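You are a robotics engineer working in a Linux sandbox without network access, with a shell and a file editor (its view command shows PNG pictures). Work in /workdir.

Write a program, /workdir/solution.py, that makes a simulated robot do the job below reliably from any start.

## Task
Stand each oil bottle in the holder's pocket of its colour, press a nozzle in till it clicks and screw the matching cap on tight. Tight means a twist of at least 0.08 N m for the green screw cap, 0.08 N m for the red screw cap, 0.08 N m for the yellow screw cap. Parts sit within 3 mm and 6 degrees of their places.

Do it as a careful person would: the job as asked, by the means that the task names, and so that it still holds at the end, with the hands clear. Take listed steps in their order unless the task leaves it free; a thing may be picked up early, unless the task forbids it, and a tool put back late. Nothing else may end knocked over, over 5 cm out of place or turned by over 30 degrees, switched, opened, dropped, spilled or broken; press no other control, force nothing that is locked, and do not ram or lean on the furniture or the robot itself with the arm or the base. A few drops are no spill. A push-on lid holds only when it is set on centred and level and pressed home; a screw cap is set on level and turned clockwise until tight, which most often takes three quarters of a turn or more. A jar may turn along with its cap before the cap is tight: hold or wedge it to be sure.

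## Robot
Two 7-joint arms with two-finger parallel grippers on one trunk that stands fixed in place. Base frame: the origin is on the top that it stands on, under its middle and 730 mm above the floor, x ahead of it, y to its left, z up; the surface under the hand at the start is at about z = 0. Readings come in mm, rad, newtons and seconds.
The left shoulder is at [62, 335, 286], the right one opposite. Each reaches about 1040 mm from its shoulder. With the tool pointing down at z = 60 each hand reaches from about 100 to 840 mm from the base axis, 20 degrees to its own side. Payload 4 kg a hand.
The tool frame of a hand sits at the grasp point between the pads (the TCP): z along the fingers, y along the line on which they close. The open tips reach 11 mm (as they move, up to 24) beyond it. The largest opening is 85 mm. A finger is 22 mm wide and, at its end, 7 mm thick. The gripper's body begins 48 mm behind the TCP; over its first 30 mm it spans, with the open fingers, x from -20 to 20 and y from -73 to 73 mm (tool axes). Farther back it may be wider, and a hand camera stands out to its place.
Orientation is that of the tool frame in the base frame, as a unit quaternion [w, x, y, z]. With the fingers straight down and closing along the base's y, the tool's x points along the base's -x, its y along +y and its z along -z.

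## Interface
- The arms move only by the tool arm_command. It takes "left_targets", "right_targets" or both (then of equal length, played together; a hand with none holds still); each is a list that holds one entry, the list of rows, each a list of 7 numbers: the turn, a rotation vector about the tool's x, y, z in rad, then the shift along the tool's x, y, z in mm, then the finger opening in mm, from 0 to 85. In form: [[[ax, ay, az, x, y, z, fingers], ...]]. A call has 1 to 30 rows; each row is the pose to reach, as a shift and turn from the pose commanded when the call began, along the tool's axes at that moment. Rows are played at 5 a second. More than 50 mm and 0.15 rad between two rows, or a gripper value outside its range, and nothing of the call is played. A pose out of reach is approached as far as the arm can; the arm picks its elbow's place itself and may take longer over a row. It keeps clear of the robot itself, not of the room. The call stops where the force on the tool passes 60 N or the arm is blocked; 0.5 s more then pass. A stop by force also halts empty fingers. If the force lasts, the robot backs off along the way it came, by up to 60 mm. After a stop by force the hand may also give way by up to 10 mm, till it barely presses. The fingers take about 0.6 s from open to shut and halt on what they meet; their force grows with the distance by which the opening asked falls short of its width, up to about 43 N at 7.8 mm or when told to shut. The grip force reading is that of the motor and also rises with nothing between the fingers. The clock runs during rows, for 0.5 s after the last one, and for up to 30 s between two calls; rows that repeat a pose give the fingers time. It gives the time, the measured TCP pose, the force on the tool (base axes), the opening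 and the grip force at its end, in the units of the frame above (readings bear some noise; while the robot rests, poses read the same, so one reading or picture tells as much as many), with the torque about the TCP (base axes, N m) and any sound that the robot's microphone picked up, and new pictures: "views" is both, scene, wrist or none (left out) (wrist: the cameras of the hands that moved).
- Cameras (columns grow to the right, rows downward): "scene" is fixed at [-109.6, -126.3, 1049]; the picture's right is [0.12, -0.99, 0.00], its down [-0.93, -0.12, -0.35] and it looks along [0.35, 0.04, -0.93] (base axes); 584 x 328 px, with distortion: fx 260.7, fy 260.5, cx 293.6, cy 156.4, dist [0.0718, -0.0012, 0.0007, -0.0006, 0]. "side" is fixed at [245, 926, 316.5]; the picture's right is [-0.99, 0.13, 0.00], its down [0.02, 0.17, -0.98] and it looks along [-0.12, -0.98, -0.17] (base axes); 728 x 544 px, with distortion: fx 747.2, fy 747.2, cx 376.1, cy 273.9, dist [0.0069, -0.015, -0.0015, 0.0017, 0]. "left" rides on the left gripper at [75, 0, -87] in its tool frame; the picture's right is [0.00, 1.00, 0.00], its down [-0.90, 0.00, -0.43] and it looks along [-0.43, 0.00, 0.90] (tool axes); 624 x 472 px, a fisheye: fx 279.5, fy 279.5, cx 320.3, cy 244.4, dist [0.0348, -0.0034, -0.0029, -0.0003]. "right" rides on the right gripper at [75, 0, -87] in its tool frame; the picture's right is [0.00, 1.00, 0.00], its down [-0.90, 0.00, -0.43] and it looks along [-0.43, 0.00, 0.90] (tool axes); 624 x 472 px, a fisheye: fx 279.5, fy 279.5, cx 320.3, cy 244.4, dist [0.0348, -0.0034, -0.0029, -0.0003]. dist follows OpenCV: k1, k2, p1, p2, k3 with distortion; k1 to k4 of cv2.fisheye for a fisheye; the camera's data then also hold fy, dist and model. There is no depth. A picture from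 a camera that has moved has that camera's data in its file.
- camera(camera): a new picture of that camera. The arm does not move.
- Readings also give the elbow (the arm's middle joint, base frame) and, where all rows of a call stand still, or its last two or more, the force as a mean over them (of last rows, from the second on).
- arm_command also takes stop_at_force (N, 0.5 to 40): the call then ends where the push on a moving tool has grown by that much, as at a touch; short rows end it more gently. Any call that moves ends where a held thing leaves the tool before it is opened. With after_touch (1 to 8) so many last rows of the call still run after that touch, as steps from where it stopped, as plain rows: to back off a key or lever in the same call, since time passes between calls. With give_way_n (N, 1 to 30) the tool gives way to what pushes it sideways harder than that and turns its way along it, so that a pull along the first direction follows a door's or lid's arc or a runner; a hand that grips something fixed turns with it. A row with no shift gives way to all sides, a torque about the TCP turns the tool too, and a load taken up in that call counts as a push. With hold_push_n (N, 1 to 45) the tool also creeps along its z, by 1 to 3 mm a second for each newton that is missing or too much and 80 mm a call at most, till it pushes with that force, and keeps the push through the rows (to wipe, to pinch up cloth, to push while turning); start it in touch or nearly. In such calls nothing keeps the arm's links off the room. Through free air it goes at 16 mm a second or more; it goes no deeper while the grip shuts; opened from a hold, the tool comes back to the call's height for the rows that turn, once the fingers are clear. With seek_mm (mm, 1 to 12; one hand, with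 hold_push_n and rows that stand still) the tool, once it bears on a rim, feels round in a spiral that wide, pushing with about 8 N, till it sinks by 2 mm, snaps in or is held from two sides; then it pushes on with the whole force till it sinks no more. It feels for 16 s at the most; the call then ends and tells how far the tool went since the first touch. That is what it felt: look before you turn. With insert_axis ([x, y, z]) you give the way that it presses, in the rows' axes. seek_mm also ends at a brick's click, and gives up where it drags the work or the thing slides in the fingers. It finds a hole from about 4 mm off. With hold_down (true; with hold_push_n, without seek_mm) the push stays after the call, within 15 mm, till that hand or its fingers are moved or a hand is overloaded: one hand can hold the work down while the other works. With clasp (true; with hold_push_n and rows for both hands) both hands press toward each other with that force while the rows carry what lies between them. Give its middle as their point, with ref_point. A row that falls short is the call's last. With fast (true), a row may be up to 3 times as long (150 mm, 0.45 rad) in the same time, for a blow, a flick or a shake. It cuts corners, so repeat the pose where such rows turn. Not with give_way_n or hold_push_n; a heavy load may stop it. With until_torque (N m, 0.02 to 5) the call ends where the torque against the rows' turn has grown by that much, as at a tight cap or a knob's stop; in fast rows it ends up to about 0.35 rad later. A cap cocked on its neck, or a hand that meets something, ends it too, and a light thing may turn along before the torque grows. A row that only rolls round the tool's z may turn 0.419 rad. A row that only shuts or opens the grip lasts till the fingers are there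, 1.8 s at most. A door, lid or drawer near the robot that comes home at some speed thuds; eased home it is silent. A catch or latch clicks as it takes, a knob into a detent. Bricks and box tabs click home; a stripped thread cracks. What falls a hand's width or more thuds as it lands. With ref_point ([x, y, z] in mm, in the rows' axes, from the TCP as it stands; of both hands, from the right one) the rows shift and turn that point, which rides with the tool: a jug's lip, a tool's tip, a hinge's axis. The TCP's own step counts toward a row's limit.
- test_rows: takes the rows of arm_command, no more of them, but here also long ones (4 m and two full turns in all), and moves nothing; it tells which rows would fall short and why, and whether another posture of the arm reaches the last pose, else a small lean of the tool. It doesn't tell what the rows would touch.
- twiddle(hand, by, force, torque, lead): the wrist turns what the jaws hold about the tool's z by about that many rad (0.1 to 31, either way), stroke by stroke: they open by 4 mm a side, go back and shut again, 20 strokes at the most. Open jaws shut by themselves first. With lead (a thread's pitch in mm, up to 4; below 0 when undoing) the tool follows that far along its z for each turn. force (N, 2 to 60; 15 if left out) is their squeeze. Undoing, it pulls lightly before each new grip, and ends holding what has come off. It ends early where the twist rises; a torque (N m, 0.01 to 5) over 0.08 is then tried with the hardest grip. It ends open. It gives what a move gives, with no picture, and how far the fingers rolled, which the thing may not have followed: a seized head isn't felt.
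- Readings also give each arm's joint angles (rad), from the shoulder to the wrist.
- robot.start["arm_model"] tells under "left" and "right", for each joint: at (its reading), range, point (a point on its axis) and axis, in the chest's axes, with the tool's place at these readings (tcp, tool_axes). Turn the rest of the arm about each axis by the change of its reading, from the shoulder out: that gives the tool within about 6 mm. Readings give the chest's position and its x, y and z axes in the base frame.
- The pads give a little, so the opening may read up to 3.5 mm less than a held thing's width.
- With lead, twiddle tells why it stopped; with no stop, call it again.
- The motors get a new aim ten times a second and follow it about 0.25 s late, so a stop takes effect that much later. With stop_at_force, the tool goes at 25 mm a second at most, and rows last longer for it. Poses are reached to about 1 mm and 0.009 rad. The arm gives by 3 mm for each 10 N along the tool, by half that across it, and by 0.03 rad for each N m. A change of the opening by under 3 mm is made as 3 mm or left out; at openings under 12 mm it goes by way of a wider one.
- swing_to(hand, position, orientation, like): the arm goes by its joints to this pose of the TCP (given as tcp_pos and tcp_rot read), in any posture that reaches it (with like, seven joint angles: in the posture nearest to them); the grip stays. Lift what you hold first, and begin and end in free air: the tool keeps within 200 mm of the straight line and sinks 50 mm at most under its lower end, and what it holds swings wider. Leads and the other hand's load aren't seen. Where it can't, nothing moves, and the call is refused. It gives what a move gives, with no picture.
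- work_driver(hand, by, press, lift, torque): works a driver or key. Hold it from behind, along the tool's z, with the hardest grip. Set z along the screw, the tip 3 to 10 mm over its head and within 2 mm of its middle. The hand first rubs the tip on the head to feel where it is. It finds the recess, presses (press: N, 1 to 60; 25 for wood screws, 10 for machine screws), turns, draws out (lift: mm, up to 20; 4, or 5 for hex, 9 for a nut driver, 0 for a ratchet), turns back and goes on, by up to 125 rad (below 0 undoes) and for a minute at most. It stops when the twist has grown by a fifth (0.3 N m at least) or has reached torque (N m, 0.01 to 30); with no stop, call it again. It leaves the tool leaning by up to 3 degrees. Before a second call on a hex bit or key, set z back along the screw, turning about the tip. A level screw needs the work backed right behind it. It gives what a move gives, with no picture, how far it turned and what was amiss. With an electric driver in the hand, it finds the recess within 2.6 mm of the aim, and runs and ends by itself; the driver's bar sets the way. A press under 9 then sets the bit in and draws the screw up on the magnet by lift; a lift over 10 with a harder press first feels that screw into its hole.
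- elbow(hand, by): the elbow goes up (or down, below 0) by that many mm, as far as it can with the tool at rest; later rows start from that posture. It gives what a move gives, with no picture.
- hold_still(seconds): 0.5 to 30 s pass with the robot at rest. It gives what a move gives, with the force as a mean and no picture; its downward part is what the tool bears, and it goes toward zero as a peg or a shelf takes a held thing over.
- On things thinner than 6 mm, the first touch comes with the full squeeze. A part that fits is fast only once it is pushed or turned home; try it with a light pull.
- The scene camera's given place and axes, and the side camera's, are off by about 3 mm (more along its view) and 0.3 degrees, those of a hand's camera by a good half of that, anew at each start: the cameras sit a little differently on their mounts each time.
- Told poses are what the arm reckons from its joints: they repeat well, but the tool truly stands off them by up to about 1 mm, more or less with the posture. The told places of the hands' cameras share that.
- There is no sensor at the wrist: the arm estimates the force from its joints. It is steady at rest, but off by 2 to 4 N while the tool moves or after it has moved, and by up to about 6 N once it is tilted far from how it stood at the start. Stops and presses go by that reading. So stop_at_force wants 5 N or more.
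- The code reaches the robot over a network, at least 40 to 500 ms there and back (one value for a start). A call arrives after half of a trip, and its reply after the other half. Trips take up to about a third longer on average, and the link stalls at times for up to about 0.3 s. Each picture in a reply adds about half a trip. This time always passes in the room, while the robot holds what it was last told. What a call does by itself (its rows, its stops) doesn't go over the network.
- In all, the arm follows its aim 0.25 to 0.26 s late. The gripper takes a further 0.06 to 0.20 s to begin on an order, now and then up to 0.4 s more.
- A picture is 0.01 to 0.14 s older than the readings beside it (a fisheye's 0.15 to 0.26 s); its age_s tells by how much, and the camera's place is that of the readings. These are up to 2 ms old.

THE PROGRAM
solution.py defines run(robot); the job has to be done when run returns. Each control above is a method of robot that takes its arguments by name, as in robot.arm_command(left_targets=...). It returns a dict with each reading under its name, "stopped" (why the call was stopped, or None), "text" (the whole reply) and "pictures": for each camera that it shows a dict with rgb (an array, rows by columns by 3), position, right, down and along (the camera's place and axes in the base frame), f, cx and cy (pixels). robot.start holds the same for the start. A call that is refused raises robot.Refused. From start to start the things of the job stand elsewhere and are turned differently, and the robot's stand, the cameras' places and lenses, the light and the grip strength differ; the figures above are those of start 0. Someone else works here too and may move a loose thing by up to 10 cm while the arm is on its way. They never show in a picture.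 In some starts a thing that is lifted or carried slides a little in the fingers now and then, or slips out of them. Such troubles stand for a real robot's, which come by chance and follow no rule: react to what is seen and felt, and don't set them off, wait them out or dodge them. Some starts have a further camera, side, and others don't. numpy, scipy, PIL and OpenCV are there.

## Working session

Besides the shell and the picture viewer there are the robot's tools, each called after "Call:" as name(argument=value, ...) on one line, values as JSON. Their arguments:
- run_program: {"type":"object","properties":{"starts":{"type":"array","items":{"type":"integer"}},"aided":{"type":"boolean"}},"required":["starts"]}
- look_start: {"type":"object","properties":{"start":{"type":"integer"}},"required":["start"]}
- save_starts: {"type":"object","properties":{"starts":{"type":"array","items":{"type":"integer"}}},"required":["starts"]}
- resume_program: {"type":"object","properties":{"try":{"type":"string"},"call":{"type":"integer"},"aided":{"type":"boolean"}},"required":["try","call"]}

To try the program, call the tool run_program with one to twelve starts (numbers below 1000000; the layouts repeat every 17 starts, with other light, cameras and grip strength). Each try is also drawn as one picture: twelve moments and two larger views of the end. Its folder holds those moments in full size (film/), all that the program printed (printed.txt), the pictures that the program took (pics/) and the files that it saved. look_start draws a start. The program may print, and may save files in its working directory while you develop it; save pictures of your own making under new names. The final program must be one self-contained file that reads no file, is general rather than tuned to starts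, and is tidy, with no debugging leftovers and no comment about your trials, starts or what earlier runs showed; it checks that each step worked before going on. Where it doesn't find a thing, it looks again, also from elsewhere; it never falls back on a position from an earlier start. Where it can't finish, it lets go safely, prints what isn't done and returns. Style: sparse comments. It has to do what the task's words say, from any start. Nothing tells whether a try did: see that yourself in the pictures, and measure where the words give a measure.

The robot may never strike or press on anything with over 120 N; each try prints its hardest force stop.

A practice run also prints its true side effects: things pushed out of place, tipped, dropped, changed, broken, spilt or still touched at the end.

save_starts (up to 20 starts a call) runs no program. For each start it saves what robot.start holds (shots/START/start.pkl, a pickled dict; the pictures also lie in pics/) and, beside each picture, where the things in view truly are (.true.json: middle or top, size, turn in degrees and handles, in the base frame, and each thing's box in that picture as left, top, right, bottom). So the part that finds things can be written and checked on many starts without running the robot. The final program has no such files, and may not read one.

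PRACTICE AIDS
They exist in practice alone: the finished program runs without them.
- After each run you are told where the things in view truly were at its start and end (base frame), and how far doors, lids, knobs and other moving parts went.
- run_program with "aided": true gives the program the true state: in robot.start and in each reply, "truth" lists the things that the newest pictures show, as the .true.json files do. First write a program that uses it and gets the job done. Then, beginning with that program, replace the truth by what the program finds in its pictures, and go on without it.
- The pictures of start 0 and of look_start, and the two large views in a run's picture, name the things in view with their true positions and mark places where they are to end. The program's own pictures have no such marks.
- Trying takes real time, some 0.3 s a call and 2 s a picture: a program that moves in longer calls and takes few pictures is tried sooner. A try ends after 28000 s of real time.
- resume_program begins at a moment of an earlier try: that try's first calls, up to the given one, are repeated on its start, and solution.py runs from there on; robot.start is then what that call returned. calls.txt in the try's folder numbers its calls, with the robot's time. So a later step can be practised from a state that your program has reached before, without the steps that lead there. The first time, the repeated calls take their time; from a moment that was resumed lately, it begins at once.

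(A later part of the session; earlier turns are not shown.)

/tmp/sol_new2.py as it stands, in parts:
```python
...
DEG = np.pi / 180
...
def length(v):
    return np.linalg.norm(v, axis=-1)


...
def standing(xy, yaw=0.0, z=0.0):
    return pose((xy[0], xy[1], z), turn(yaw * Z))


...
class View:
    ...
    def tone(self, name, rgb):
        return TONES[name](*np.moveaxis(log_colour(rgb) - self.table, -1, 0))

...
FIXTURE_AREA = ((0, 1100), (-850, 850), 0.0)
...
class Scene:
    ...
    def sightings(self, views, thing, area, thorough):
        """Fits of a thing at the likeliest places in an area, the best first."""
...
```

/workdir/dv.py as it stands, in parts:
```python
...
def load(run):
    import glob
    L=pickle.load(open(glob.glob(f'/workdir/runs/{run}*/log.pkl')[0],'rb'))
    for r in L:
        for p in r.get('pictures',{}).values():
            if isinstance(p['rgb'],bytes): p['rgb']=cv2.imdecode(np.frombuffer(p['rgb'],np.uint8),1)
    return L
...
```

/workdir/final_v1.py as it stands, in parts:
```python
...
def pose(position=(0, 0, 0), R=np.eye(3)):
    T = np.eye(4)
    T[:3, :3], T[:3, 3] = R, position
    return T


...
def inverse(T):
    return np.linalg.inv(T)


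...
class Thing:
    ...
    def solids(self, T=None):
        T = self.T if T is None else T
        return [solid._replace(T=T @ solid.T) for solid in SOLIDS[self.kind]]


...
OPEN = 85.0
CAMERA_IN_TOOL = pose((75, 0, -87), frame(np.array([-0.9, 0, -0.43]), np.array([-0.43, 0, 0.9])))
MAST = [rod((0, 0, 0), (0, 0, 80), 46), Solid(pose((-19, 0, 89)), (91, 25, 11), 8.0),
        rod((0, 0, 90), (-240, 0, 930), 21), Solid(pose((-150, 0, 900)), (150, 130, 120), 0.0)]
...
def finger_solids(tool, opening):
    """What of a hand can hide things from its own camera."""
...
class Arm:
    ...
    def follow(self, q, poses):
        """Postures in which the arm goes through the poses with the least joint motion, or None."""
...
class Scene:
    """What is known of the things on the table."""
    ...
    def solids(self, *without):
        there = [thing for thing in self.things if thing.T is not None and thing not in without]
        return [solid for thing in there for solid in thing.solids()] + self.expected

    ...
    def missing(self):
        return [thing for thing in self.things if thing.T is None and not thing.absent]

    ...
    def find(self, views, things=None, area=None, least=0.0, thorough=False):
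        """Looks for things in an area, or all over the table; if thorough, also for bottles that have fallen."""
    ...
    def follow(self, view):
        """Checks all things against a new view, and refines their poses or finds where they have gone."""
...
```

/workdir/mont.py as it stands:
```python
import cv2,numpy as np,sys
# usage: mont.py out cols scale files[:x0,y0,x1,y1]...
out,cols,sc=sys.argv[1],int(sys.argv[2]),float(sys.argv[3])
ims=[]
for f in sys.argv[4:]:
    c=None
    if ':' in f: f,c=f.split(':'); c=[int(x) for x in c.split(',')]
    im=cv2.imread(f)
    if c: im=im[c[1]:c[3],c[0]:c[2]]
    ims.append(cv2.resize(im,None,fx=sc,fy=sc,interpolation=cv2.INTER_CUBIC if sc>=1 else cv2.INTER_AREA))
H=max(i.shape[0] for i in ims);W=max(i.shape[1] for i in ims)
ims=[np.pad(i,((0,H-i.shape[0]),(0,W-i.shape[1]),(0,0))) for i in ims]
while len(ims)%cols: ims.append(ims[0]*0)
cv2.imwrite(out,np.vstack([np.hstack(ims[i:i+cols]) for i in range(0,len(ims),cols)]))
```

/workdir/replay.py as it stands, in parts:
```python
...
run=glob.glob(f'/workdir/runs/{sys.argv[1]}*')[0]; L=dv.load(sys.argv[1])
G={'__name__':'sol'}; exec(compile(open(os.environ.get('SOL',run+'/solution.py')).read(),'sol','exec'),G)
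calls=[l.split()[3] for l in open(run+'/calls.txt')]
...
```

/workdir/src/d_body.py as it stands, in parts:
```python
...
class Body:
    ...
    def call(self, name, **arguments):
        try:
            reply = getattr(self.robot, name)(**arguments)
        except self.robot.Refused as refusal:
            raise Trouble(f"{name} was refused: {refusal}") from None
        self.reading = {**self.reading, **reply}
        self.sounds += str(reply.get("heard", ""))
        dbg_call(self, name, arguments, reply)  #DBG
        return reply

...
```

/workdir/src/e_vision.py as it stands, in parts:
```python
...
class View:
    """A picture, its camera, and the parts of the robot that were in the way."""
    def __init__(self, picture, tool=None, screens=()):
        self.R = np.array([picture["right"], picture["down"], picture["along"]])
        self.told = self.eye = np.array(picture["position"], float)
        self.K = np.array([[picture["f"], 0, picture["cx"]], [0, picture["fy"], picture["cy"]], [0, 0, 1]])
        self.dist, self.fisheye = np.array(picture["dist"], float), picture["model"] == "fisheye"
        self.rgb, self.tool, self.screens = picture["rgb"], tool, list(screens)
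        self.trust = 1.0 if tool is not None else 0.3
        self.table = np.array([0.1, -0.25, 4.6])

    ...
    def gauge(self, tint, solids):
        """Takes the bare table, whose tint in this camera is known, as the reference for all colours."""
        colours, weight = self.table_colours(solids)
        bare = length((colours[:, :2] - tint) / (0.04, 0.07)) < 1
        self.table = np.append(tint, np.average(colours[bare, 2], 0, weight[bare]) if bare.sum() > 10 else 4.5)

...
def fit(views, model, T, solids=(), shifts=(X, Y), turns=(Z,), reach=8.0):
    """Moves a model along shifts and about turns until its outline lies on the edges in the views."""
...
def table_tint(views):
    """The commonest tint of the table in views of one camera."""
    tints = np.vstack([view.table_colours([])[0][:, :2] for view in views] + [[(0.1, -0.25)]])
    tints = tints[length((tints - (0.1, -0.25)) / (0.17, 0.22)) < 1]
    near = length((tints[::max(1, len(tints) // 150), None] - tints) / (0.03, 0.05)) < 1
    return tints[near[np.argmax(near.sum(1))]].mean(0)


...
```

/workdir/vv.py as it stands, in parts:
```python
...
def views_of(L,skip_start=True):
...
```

```bash
cd /workdir && sed -n 140,317p src/e_vision.py; cat > t_pics.py <<'E'
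# rebuild views from an unaided run's pics folder; survey-like find
import sys,glob,json,os,numpy as np
from PIL import Image
G={'__name__':'sol'}; exec(open(os.environ.get('SOL','final_v1.py')).read(),G); globals().update({k:v for k,v in G.items() if not k.startswith('__')})
for n in ('dbg','dbg_call'): G[n]=lambda *a:None
np.set_printoptions(suppress=True,precision=2,linewidth=200)
run=sys.argv[1]; upto=int(sys.argv[2])
views=[]
for f in sorted(glob.glob(f'runs/{run}/pics/*.png')):
    k,cam=os.path.basename(f)[:-4].split('_')
    if int(k)==0 or int(k)>upto: continue
    p=json.load(open(f[:-4]+'.json')); p['rgb']=np.array(Image.open(f).convert('RGB'))
    tool=None; scr=MAST[:3]
    if cam!='scene':
        tool=pose(p['position'],np.array([p['right'],p['down'],p['along']]).T)@inverse(CAMERA_IN_TOOL); scr=scr+finger_solids(tool,OPEN)
    v=View(p,tool,scr); v.cam=cam; views.append(v)
scene=Scene(MAST[:1])
for n in range(3,len(views)+1):
    for cam in ('scene','left','right'):
        vs=[v for v in views[:n] if v.cam==cam]; t=table_tint(vs[:5])
        for v in vs: v.gauge(t,scene.solids())
    if n>3: scene.follow(views[n-1])
    scene.find(views[:n])
    c=scene.fixtures[1]
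    print(n,[str(t) for t in scene.missing()],None if c.T is None else (c.centre,np.degrees(np.arctan2(c.T[1,0],c.T[0,0])).round(),scene.fit(views[:n],c,c.T,3).score))
E
python3 t_pics.py 025_start103 40
```

```text
    def edges(self, points, normals, tone, reach):
        """Offset in pixels of the material's edge along each normal, and how plain that edge is."""
        steps = np.arange(-int(2 * reach) - 4, int(2 * reach) + 5) / 2
        rgb = self.sample(self.project(points)[:, None] + steps[:, None] * normals[:, None])
        rgb = gaussian_filter1d(rgb, 1.0, axis=1)
        if tone == "any":
            colour = log_colour(rgb) * (2.0, 2.0, 1.5)
            contrast = np.clip(length(colour[:, :-8] - colour[:, 8:]) - 0.1, 0, 1)
        else:
            match = self.tone(tone, rgb)
            contrast = np.clip(match[:, :-8] - match[:, 8:], 0, 1) * ramp(match[:, :-8], -0.3, 0.2)
        slope = length(rgb[:, 5:-3] - rgb[:, 3:-5])
        best = np.argmax(contrast * np.sqrt(slope) * (1 - 0.5 * (steps[4:-4] / reach) ** 2), 1)
        rows = np.arange(len(best))[:, None]
        near = np.clip(best[:, None] + np.arange(-2, 3), 0, slope.shape[1] - 1)
        weight = (slope[rows, near] - slope[rows, near].min(1, keepdims=True)) ** 2 + 1e-6
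        return (steps[4 + near] * weight).sum(1) / weight.sum(1), contrast[rows[:, 0], best]


# Flat patches with a plain edge: outline, the way they face, and their tone, or None for a dark hole.
LABEL = np.array([(x, 14, z) for x in (-14.3, 14.3) for z in (35, 79)])
MARKS = {"bottle": [(ring(BOTTLE_HEIGHT, 6.5), Z, None), (LABEL, Y, "white"), (LABEL * (1, -1, 1), -Y, "white")],
         "holder": [(ring(HOLDER_HEIGHT, 24.8, 15.3, 7.5, cx=k * POCKET_PITCH), Z, None) for k in (-1, 0, 1)]}
# Below these heights an outline is blurred by shadows and reflections.
PLAIN_ABOVE = {"bottle": 65.0, "holder": 3.0}
Model = namedtuple("Model", "pieces tone marks above")
Fit = namedtuple("Fit", "T score seen")


def model_of(kind, colour):
    return Model(SHAPES[kind], colour, MARKS.get(kind, []), PLAIN_ABOVE.get(kind, -1.0))


def contour(view, model, T, solids=()):
    """The visible edges of a model as (points, normals, tone), and the share of them that is visible."""
    points, normals = view.outline([apply(T, piece) for piece in model.pieces])
    plain = (points - T[:3, 3]) @ T[:3, 2] > model.above
    lines = [(points[plain], normals[plain], model.tone)]
    for corners, facing, tone in model.marks:
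        if unit(view.eye - apply(T, corners.mean(0))) @ T[:3, :3] @ facing > (0.12 if tone else 0.3):
            points, normals = view.outline([apply(T, corners)])
            lines.append((points, normals, tone) if tone else (points, -normals, "light"))
    seen = [view.sees(points, solids) for points, _, _ in lines]
    lines = [(points[s], normals[s], tone) for (points, normals, tone), s in zip(lines, seen) if s.any()]
    return lines, np.concatenate(seen).sum() / max(sum(map(len, seen)), 1)


def robust_step(J, offset, trust, spread):
    step = np.zeros(J.shape[1])
    for softness in (3, 1.5, 1, 1):
        weight = trust / (1 + ((offset - J @ step) / (spread * softness)) ** 2)
        step = np.linalg.solve(J.T * weight @ J + 0.05 * np.eye(len(step)), J.T * weight @ offset)
    return step


def fit(views, model, T, solids=(), shifts=(X, Y), turns=(Z,), reach=8.0):
    """Moves a model along shifts and about turns until its outline lies on the edges in the views."""
    middle = (np.vstack(model.pieces).min(0) + np.vstack(model.pieces).max(0)) / 2
    size = length(np.vstack(model.pieces) - middle).max()
    views = [view.narrowed(solids, apply(T, middle), size + reach) for view in views]
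    views = [view for view in views if view.sees(apply(T, np.vstack(model.pieces))).any()]
    if size < 30:
        views = [view.shaded(apply(T, middle)) for view in views]
    moves = np.array([np.r_[v, 0, 0, 0] for v in shifts] + [np.r_[0, 0, 0, v] / size for v in turns]).reshape(-1, 6)
    for reach in np.geomspace(reach, min(reach, 1.0), 6) if len(moves) else ():
        centre, rows = apply(T, middle), [np.zeros((0, len(moves) + 3))]
        for view in views:
            pixels = max(reach * view.scale(centre), 2.0 if view.tool is not None else 3.0)
            for points, normals, tone in contour(view, model, T)[0]:
                offset, plain = view.edges(points, normals, tone, pixels)
                nudged = points + 0.1 * (moves[:, None, :3] + np.cross(moves[:, None, 3:], points - centre))
                slopes = 10 * ((view.project(nudged) - view.project(points)) * normals).sum(-1)
                rows.append(np.c_[slopes.T, offset, ramp(plain, 0.05, 0.5) * view.trust ** 2, 0 * offset + pixels / 3])
        rows = np.vstack(rows)
        twist = robust_step(rows[:, :-3], *rows[:, -3:].T) @ moves
        R = turn(twist[3:])
        T = pose(centre + twist[:3] - R @ centre, R) @ T
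    score = weight = seen = 0.0
    for view in views:
        lines, share = contour(view, model, T)
        scale = view.scale(apply(T, middle))
        slack = max(0.8, 0.6 * scale, 0.012 * size * scale) * (1 if view.tool is not None else 2.5)
        if share > 0.15:
            offset, plain = np.hstack([view.edges(*line, 2 * slack) for line in lines])
            score += np.mean(ramp(plain, 0.1, 0.45) * np.exp(-0.5 * (offset / slack) ** 2)) * share * scale * view.trust
            weight += share * scale * view.trust
            seen += share * min(1.0, 1.6 * scale if size < 80 else 1) * (view.trust if size < 200 else 1)
    return Fit(T, score / max(weight, 1e-6), seen)


def table_tint(views):
    """The commonest tint of the table in views of one camera."""
    tints = np.vstack([view.table_colours([])[0][:, :2] for view in views] + [[(0.1, -0.25)]])
    tints = tints[length((tints - (0.1, -0.25)) / (0.17, 0.22)) < 1]
    near = length((tints[::max(1, len(tints) // 150), None] - tints) / (0.03, 0.05)) < 1
    return tints[near[np.argmax(near.sum(1))]].mean(0)


def spots(z, xs, ys, cy=0.0):
    """Points at every pairing of the given x and y, to both sides."""
    return np.unique([(i * x, cy + j * y, z) for x in xs for y in ys for i in (1, -1) for j in (1, -1)], axis=0)


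# For the search: cell size, number of headings, points that should show the thing and points that should not.
PROBES = {
    "holder": (6, 30, [spots(41, (0, 42, 85, 122), [26]), spots(41, (42, 122), [0])],
               [spots(41, (20, 60, 110), [52]), spots(41, (0, 12, 73, 85, 97, 148), [0])]),
    "stand": (6, 18, [spots(14, (20, 56), [12])], [spots(14, (0, 45), [34]), spots(14, [80], [10])]),
    "carton": (14, 24, [spots(z, (0, 80, 160), (0, 120)) for z in (15, 185)],
               [spots(z, *xy) for z in (0, 200) for xy in (((0, 130), [175]), ([215], (0, 100)))]),
    "leaflet": (10, 60, [spots(z, (0, 100, 190), [0], 0.6 * z - 95) for z in (20, 130, 245)],
                [spots(z, [240], [0], 0.6 * z - 95) for z in (20, 130, 245)]
                + [spots(300, (0, 150), [0], 85), spots(0, (0, 100, 190), [0], -125)]),
    "bottle": (4, 1, [ring(z, 8, n=2) for z in (12, 55, 95)], [ring(z, 38, n=3) for z in (55, 95)]),
    "fallen": (4, 12, [spots(20, (32, 50), [0]), spots(20, (10, 32), [16])],
               [spots(20, (0, 35), [40]), spots(20, [82], [8])]),
    "cap": (4, 1, [ring(14, 6, n=2)], [ring(14, 30, n=3)]),
    "nozzle": (3, 1, [ring(11, 3, n=2)], [ring(11, 20, n=3)]),
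}


def search(views, kind, tone, area, solids, count):
    """The likeliest places (x, y, heading) of a thing that rests on the level z of an area."""
    cell, headings, inside, outside = PROBES[kind]
    (x0, x1), (y0, y1), level = area
    margin = int(length(np.vstack(outside)[:, :2]).max() / cell) + 2
    xs, ys = (np.arange(a - margin * cell, b + margin * cell, cell) for a, b in ((x0, x1), (y0, y1)))
    layers = {}
    for z in set(np.vstack(inside + outside)[:, 2]):
        points = np.stack(np.broadcast_arrays(xs[:, None], ys, float(z + level)), -1).astype(np.float32)
        total, weight = 0.0, 0.1
        for view in views:
            seen = view.sees(points[1::3, 1::3], solids).astype(np.float32)
            seen = cv2.resize(seen, points.shape[1::-1]) ** 2 * view.scale(points)
            rgb = cv2.remap(view.rgb, view.project(points).astype(np.float32), None, cv2.INTER_LINEAR)
            total, weight = total + seen * np.maximum(view.tone(tone, rgb), -(kind == "nozzle")), weight + seen
        layers[z] = (total / weight).astype(np.float32)
    angles = np.arange(headings) / headings * (2 * np.pi if kind == "leaflet" else np.pi)
    scores = np.zeros((headings, len(xs) - 2 * margin, len(ys) - 2 * margin), np.float32)
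    for score, angle in zip(scores, angles):
        for points, sign in ((np.vstack(inside), 1), (np.vstack(outside), -1)):
            for (i, j, _), z in zip(np.round(points @ turn(angle * Z).T / cell).astype(int) + margin, points[:, 2]):
                score += sign / len(points) * layers[z][i:i + score.shape[0], j:j + score.shape[1]]
    best = scores.max(0)
    peaks = np.argwhere((best == maximum_filter(best, 7)) & (best > 0.12))
    peaks = peaks[np.argsort(-best[tuple(peaks.T)])[:count]]
    return [(xs[i + margin], ys[j + margin], angles[scores[:, i, j].argmax()]) for i, j in peaks]


def open_end(view, T, solids):
    """Evidence that the foot of a cap is its open end: a closed end is evenly lit, an open one is not."""
    for z, sign in ((0.0, 1), (CAP_HEIGHT, -1)):
        disc = apply(T, np.vstack([ring(z, r, n=n) for r, n in ((2, 2), (4.5, 4), (7, 6), (9, 7))]))
        facing = -sign * unit(view.eye - disc.mean(0)) @ T[:3, 2]
        if facing > 0.25 and view.sees(disc, solids).all():
            spread = np.ptp(np.percentile(log_colour(view.sample(view.project(disc)))[:, 2], (8, 92)))
            plain = min(1, facing * view.scale(disc[0]) / 0.45) ** 2 * view.trust
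            return sign * np.clip((spread - 0.45) / 0.25, -1, 1.3) * plain
    return 0.0


def camera_error(views):
    """How far a hand camera sits from its told place, in the tool's axes, as the open finger pads show it."""
    lines = [((11, 49.2, 7), (11, 49.2, -22), 20), ((11, 44, 7), (11, 44, -22), 12),
             ((-7, 42.5, 10.9), (7, 42.5, 10.9), 20), ((-10.7, 42.5, 5), (-10.7, 42.5, -21), 24),
             ((11, 44, 7.2), (11, 48, 8), 6)]
    points = np.vstack([np.linspace(*line) * (1, side, 1) for line in lines for side in (1, -1)])
    smooth = [cv2.GaussianBlur(np.sqrt(view.rgb.astype(np.float32)), (0, 0), 0.9) for view in views]
    edges = np.sqrt(np.median([length(np.dstack([cv2.Sobel(s, -1, 1, 0), cv2.Sobel(s, -1, 0, 1)])) for s in smooth], 0))
    view, error = views[0], np.zeros(3)
    for step, n in ((0.6, 11), (0.2, 4), (0.06, 4)):
        tries = error + step * np.array(list(itertools.product(range(-n, n + 1), repeat=3)))
        pixels = view.project(apply(view.tool, points - tries[:, None]) + view.eye - view.told)
        error = tries[map_coordinates(edges, np.moveaxis(pixels, -1, 0)[::-1], order=1).sum(1).argmax()]
    return error


3 ['wood carton', 'white holder', 'wood stand', 'green bottle', 'red bottle', 'yellow bottle', 'green cap', 'red cap', 'yellow cap', 'white nozzle', 'white nozzle', 'white nozzle'] None
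4 ['wood carton'] None
5 ['wood carton'] None
6 ['wood carton'] None
7 ['wood carton'] None
8 ['wood carton'] None
9 ['wood carton'] None
```

```bash
cd /workdir && cat >> t_pics.py <<'E'
    f=scene.sightings(views[:n],c,FIXTURE_AREA,False)
    print('   sighting',[(x.T[:3,3],np.degrees(np.arctan2(x.T[1,0],x.T[0,0])).round(),round(x.score,2),round(x.seen,2)) for x in f])
    T=standing((1000,50),7*DEG); x=scene.fit(views[:n],c,T,5); print('   at truth',x.T[:3,3],round(x.score,2),round(x.seen,2))
E
python3 t_pics.py 025_start103 40 | cut -c1-200; python3 mont.py v/m.png 3 0.7 runs/025_start103/pics/{009_scene,018_right,026_right,030_right,034_right,256_right}.png
```

```text
3 ['wood carton', 'white holder', 'wood stand', 'green bottle', 'red bottle', 'yellow bottle', 'green cap', 'red cap', 'yellow cap', 'white nozzle', 'white nozzle', 'white nozzle'] None
   sighting [(array([920.71,   6.66,   0.  ]), np.float64(138.0), np.float64(0.26), np.float64(0.44))]
   at truth [1003.85   50.81    0.  ] 0.98 0.35
4 ['wood carton'] None
   sighting [(array([797.49,  38.47,  -0.  ]), np.float64(1.0), np.float64(0.04), np.float64(0.87))]
   at truth [997.48  51.61   0.  ] 0.94 0.6
5 ['wood carton'] None
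   sighting [(array([812.43,  38.45,   0.  ]), np.float64(1.0), np.float64(0.04), np.float64(0.83))]
   at truth [997.47  51.62   0.  ] 0.94 0.6
6 ['wood carton'] None
   sighting [(array([ 636.48, -111.7 ,    0.  ]), np.float64(177.0), np.float64(0.03), np.float64(2.14))]
   at truth [997.77  51.95   0.  ] 0.7 0.8
7 ['wood carton'] None
   sighting [(array([916.8 ,  51.36,   0.  ]), np.float64(64.0), np.float64(0.22), np.float64(1.16))]
   at truth [997.22  50.63   0.  ] 0.67 0.8
8 ['wood carton'] None
   sighting [(array([770.64,  98.77,   0.  ]), np.float64(148.0), np.float64(0.25), np.float64(1.36))]
   at truth [997.45  50.22   0.  ] 0.79 1.12
9 ['wood carton'] None
   sighting [(array([774.33, 100.61,   0.  ]), np.float64(147.0), np.float64(0.25), np.float64(1.36))]
   at truth [997.5   50.16   0.  ] 0.79 1.12
```

View /workdir/v/m.png

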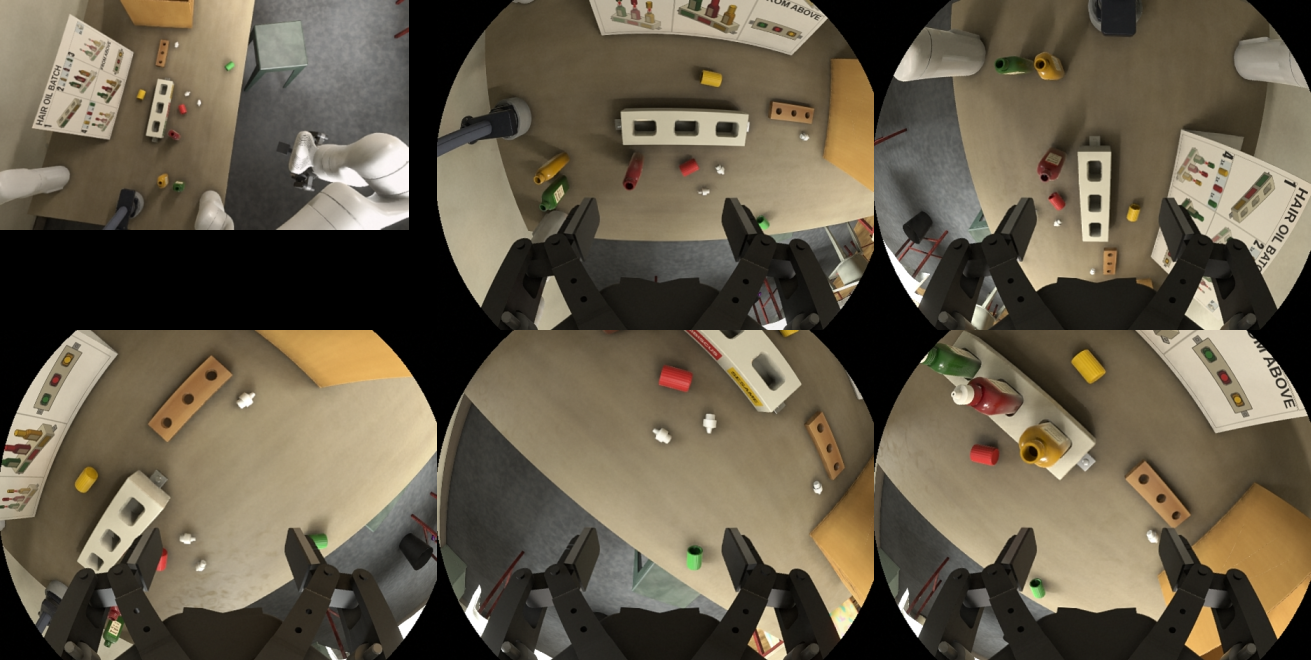

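```bash
cd /workdir && cat > t_fixt.py <<'E'
import glob,re,json,numpy as np,os
lay={}
for n in range(17):
    T={}
    for f in glob.glob(f'shots/{n}/pics/*.true.json'):
        j=json.load(open(f)); j=j if isinstance(j,list) else j.get('things',j)
        for t in j: T[t['name']]=t
    s=T['nozzle stand']; a=np.radians(s['yaw']); 
    c=np.array(s['centre'][:2])+np.array([[np.cos(a),-np.sin(a)],[np.sin(a),np.cos(a)]])@(315,45)
    lay[n]=c,T.get('spare carton',{}).get('centre'),T.get('leaflet',{}).get('centre'),s['yaw']
    print(n,c.round(),lay[n][1:], )
for d in sorted(glob.glob('runs/02[046]_*')+glob.glob('runs/01[789]_*')):
    if not os.path.exists(d+'/out.txt'): continue
    n=int(d.split('start')[1])%17; txt=open(d+'/out.txt').read()
    m=re.findall(r'found wood carton \[([^\]]*)\] \[[^\]]*\] (\S+) (\S+)',txt); l=re.findall(r'found white leaflet \[([^\]]*)\] \[[^\]]*\] (\S+) (\S+)',txt)
    e=[round(np.linalg.norm(np.array(x[0].split(),float)[:2]-lay[n][0])) for x in m]; el=[round(np.linalg.norm(np.array(x[0].split(),float)[:2]-lay[n][2][:2])) for x in l]
    if not e or max(e)>15 or not el or max(el)>15: print(d,n,'carton',e,[x[1:] for x in m],'leaflet',el,[x[1:] for x in l])
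E
python3 t_fixt.py; cat vv.py | head -40
```

```text
0 [ 300. -550.] ([300.0, -550.0, 100.0], [453.0, -2.0, 133.0], -90.0)
1 [1000.   50.] (None, [461.0, 245.0, 133.0], 0.0)
2 [ 350. -700.] ([350.0, -700.0, 100.0], [548.0, -81.0, 133.0], -90.0)
3 [ 350. -600.] (None, [549.0, -22.0, 133.0], -90.0)
4 [ 350. -500.] (None, [548.0, 52.0, 133.0], -90.0)
5 [ 350. -500.] (None, [496.0, 70.0, 133.0], -90.0)
6 [ 350. -450.] (None, [555.0, 110.0, 133.0], -90.0)
7 [ 350. -400.] (None, [543.0, 240.0, 133.0], -90.0)
8 [ 300. -450.] (None, [487.0, 131.0, 133.0], -90.0)
9 [ 350. -600.] ([350.0, -600.0, 100.0], [555.0, -32.0, 133.0], -90.0)
10 [ 350. -600.] ([350.0, -600.0, 100.0], [555.0, -31.0, 133.0], -90.0)
11 [ 350. -400.] (None, [555.0, 279.0, 133.0], -90.0)
12 [ 300. -450.] (None, [505.0, 228.0, 133.0], -90.0)
13 [ 350. -400.] (None, [548.0, 268.0, 133.0], -90.0)
14 [ 300. -550.] (None, [443.0, 129.0, 133.0], -90.0)
15 [ 350. -600.] ([350.0, -600.0, 100.0], [497.0, 2.0, 133.0], -90.0)
16 [ 350. -500.] (None, [542.0, 27.0, 133.0], -90.0)
runs/018_start68 0 carton [2] [('0.82', '1.4')] leaflet [18] [('0.86', '1.0')]
runs/026_start103 1 carton [57] [('0.5', '0.9')] leaflet [6] [('0.81', '1.0')]
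runs/026_start120 1 carton [1] [('0.91', '0.6')] leaflet [515] [('0.47', '0.6')]
# dev: build Views from logs
import glob,sys,time
exec(''.join(open(f).read() for f in sorted(glob.glob('/workdir/src/*.py'))))
def dbg(*a): print('  #',*a)
def dbg_call(*a): pass
import dv
np.set_printoptions(precision=2,suppress=True,linewidth=200)
CAL={}
class FakeRobot:
    class Refused(Exception): pass
    def __init__(s,start): s.start=start
def views_of(L,skip_start=True):
    b=Body(FakeRobot(L[0])); out=[]
    for r in L[1 if skip_start else 0:]:
        b.reading={**b.reading,**r}
        for name,p in r.get('pictures',{}).items():
            scr=list(MAST[:3])
            for h in HANDS:
                A=b.arms[h]; ls=A.link_solids(b.joints(h),b.width(h))
                scr+=A.column+(ls if h!=name else ls[:2]+finger_solids(b.tool(h),min(b.width(h),85)))
            v=View(p,b.tool(name) if name in HANDS else None,scr); v.name=name; v.width=b.width(name) if name in HANDS else 0; v.truth=r.get('truth'); out.append(v)
    for n in set(v.name for v in out):
        vs=[v for v in out if v.name==n]; t=table_tint(vs[:5])
        for v in vs: v.gauge(t,[])
        if n in HANDS:
            e=camera_error([v for v in vs if v.width>84][:5]); CAL[n]=e
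            for v in vs: v.eye=v.told+v.tool[:3,:3]@e
    return out
def show(v,items,sc=3,pad=25,solids=(),box=None,g=1):
    im=v.rgb[...,::-1]
    if g!=1: im=(255*(im/255.)**g).astype(np.uint8)
    C=[c for m,T in items for c in contour(v,m,T,solids)[0]]
    P=np.vstack([v.project(c[0]) for c in C]+[np.zeros((0,2))])
    if box is None:
        if not len(P): return np.zeros((10,10,3),np.uint8)
        x0,y0=np.maximum(P.min(0)-pad,0).astype(int); x1,y1=(P.max(0)+pad).astype(int)
    else: x0,y0,x1,y1=box
    im=cv2.resize(im[y0:y1,x0:x1],None,fx=sc,fy=sc,interpolation=cv2.INTER_CUBIC)
    for p in P: cv2.circle(im,tuple(np.round(((p-(x0,y0)+.5)*sc-.5)*16).astype(int)),12,(255,0,255),-1,cv2.LINE_AA,4)
    return im
```

```bash
cd /workdir && cat > t_carton.py <<'E'
import sys,pickle,os
exec(open('vv.py').read())
def dbg(*a): pass
LAY={1:(1000,50),0:(300,-550),2:(350,-700),7:(350,-400),4:(350,-500),9:(350,-600),12:(300,-450),11:(350,-400),16:(350,-500),5:(350,-500)}
runs=sys.argv[1:]
src=open('src/e_vision.py').read(); s0=src[src.index('def search('):src.index('def open_end')]
def variant(prior,count,peak=7):
    s=s0.replace('total, weight = 0.0, 0.1',f'total, weight = {0.1*prior}, 0.1').replace('maximum_filter(best, 7)',f'maximum_filter(best, {peak})')
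    g=dict(globals()); exec(s,g); return lambda v,k,t,a,so,c: g['search'](v,k,t,a,so,count)
V={'base':variant(0,5),'p.3':variant(.3,5),'p.5':variant(.5,5),'p.7':variant(.7,5),'p.5x10':variant(.5,10,5)}
for run in runs:
    L=dv.load(run); n=int(run.split('start')[1])%17
    k=[i for i,r in enumerate(L) if 'pictures' in r and r['pictures'] and i>0][:8]
    views=views_of(L[:k[-1]+1]); del L
    row={}
    for name,f in V.items():
        search=f; out=''
        for m in (3,4,5,6,7):
            sc=Scene(MAST[:1]); c=sc.fixtures[1]
            fs=sc.sightings(views[:m],c,FIXTURE_AREA,False)
            ok=fs and length(fs[0].T[:2,3]-LAY[n])<20; acc=fs and fs[0].score>0.57 and fs[0].seen>0.55
            out+='O' if ok and acc else 'o' if ok else 'X' if acc else '.'
        row[name]=out
    print(run,n,row,flush=True)
E
ls -d runs/*start{18,35,52,69,86,103,120} | tr '\n' ' '; (timeout 550 python3 t_carton.py 026_start103 026_start120 020_start86 017_start52 > o1.txt 2>&1 &  timeout 550 python3 t_carton.py 016_start35 019_start69 026_start114 026_start102 026_start118 > o2.txt 2>&1; wait); cat o1.txt o2.txt
```

```text
runs/006_start18 runs/007_start18 runs/016_start35 runs/017_start52 runs/019_start69 runs/020_start86 runs/025_start103 runs/026_start103 runs/026_start120 026_start103 1 {'base': '.....', 'p.3': '.....', 'p.5': '.....', 'p.7': '....O', 'p.5x10': '.....'}
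026_start120 1 {'base': '.....', 'p.3': '.....', 'p.5': '.....', 'p.7': '.....', 'p.5x10': '...X.'}
020_start86 1 {'base': 'OOOOO', 'p.3': 'OOOOO', 'p.5': 'OOOOO', 'p.7': 'OOOOO', 'p.5x10': 'OOOOO'}
017_start52 1 {'base': 'OOOOO', 'p.3': 'OOOOO', 'p.5': 'OOOOO', 'p.7': 'OOOOO', 'p.5x10': 'OOOOO'}
016_start35 1 {'base': 'OOOOO', 'p.3': 'OOOOO', 'p.5': 'OOOOO', 'p.7': 'OOOOO', 'p.5x10': 'OOOOO'}
Traceback (most recent call last):
  File "/workdir/t_carton.py", line 12, in <module>
    L=dv.load(run); n=int(run.split('start')[1])%17
  File "/workdir/dv.py", line 35, in load
    L=pickle.load(open(glob.glob(f'/workdir/runs/{run}*/log.pkl')[0],'rb'))
                       ~~~~~~~~~~~~~~~~~~~~~~~~~~~~~~~~~~~~~~~~~~^^^
IndexError: list index out of range
```

```bash
cd /workdir && cat > t_c2.py <<'E'
exec(open('vv.py').read())
rows=[]
for run in sys.argv[1:]:
    L=dv.load(run)
    k=[i for i,r in enumerate(L) if 'pictures' in r and r['pictures'] and i>0][:7]
    views=views_of(L[:k[-1]+1]); del L
    a=[];b=[]
    for v in [views[0]]+views[3:7]:
        t=v.tone('wood',v.rgb.astype(np.float32))
        a.append(cv2.resize(v.rgb[...,::-1],(280,200))); b.append(cv2.resize(np.dstack([t*255]*3).astype(np.uint8),(280,200)))
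    rows+=[np.hstack(a),np.hstack(b)]
cv2.imwrite('v/m.png',np.vstack(rows))
E
python3 t_c2.py 026_start103 026_start120
```

```text
(no output)
```

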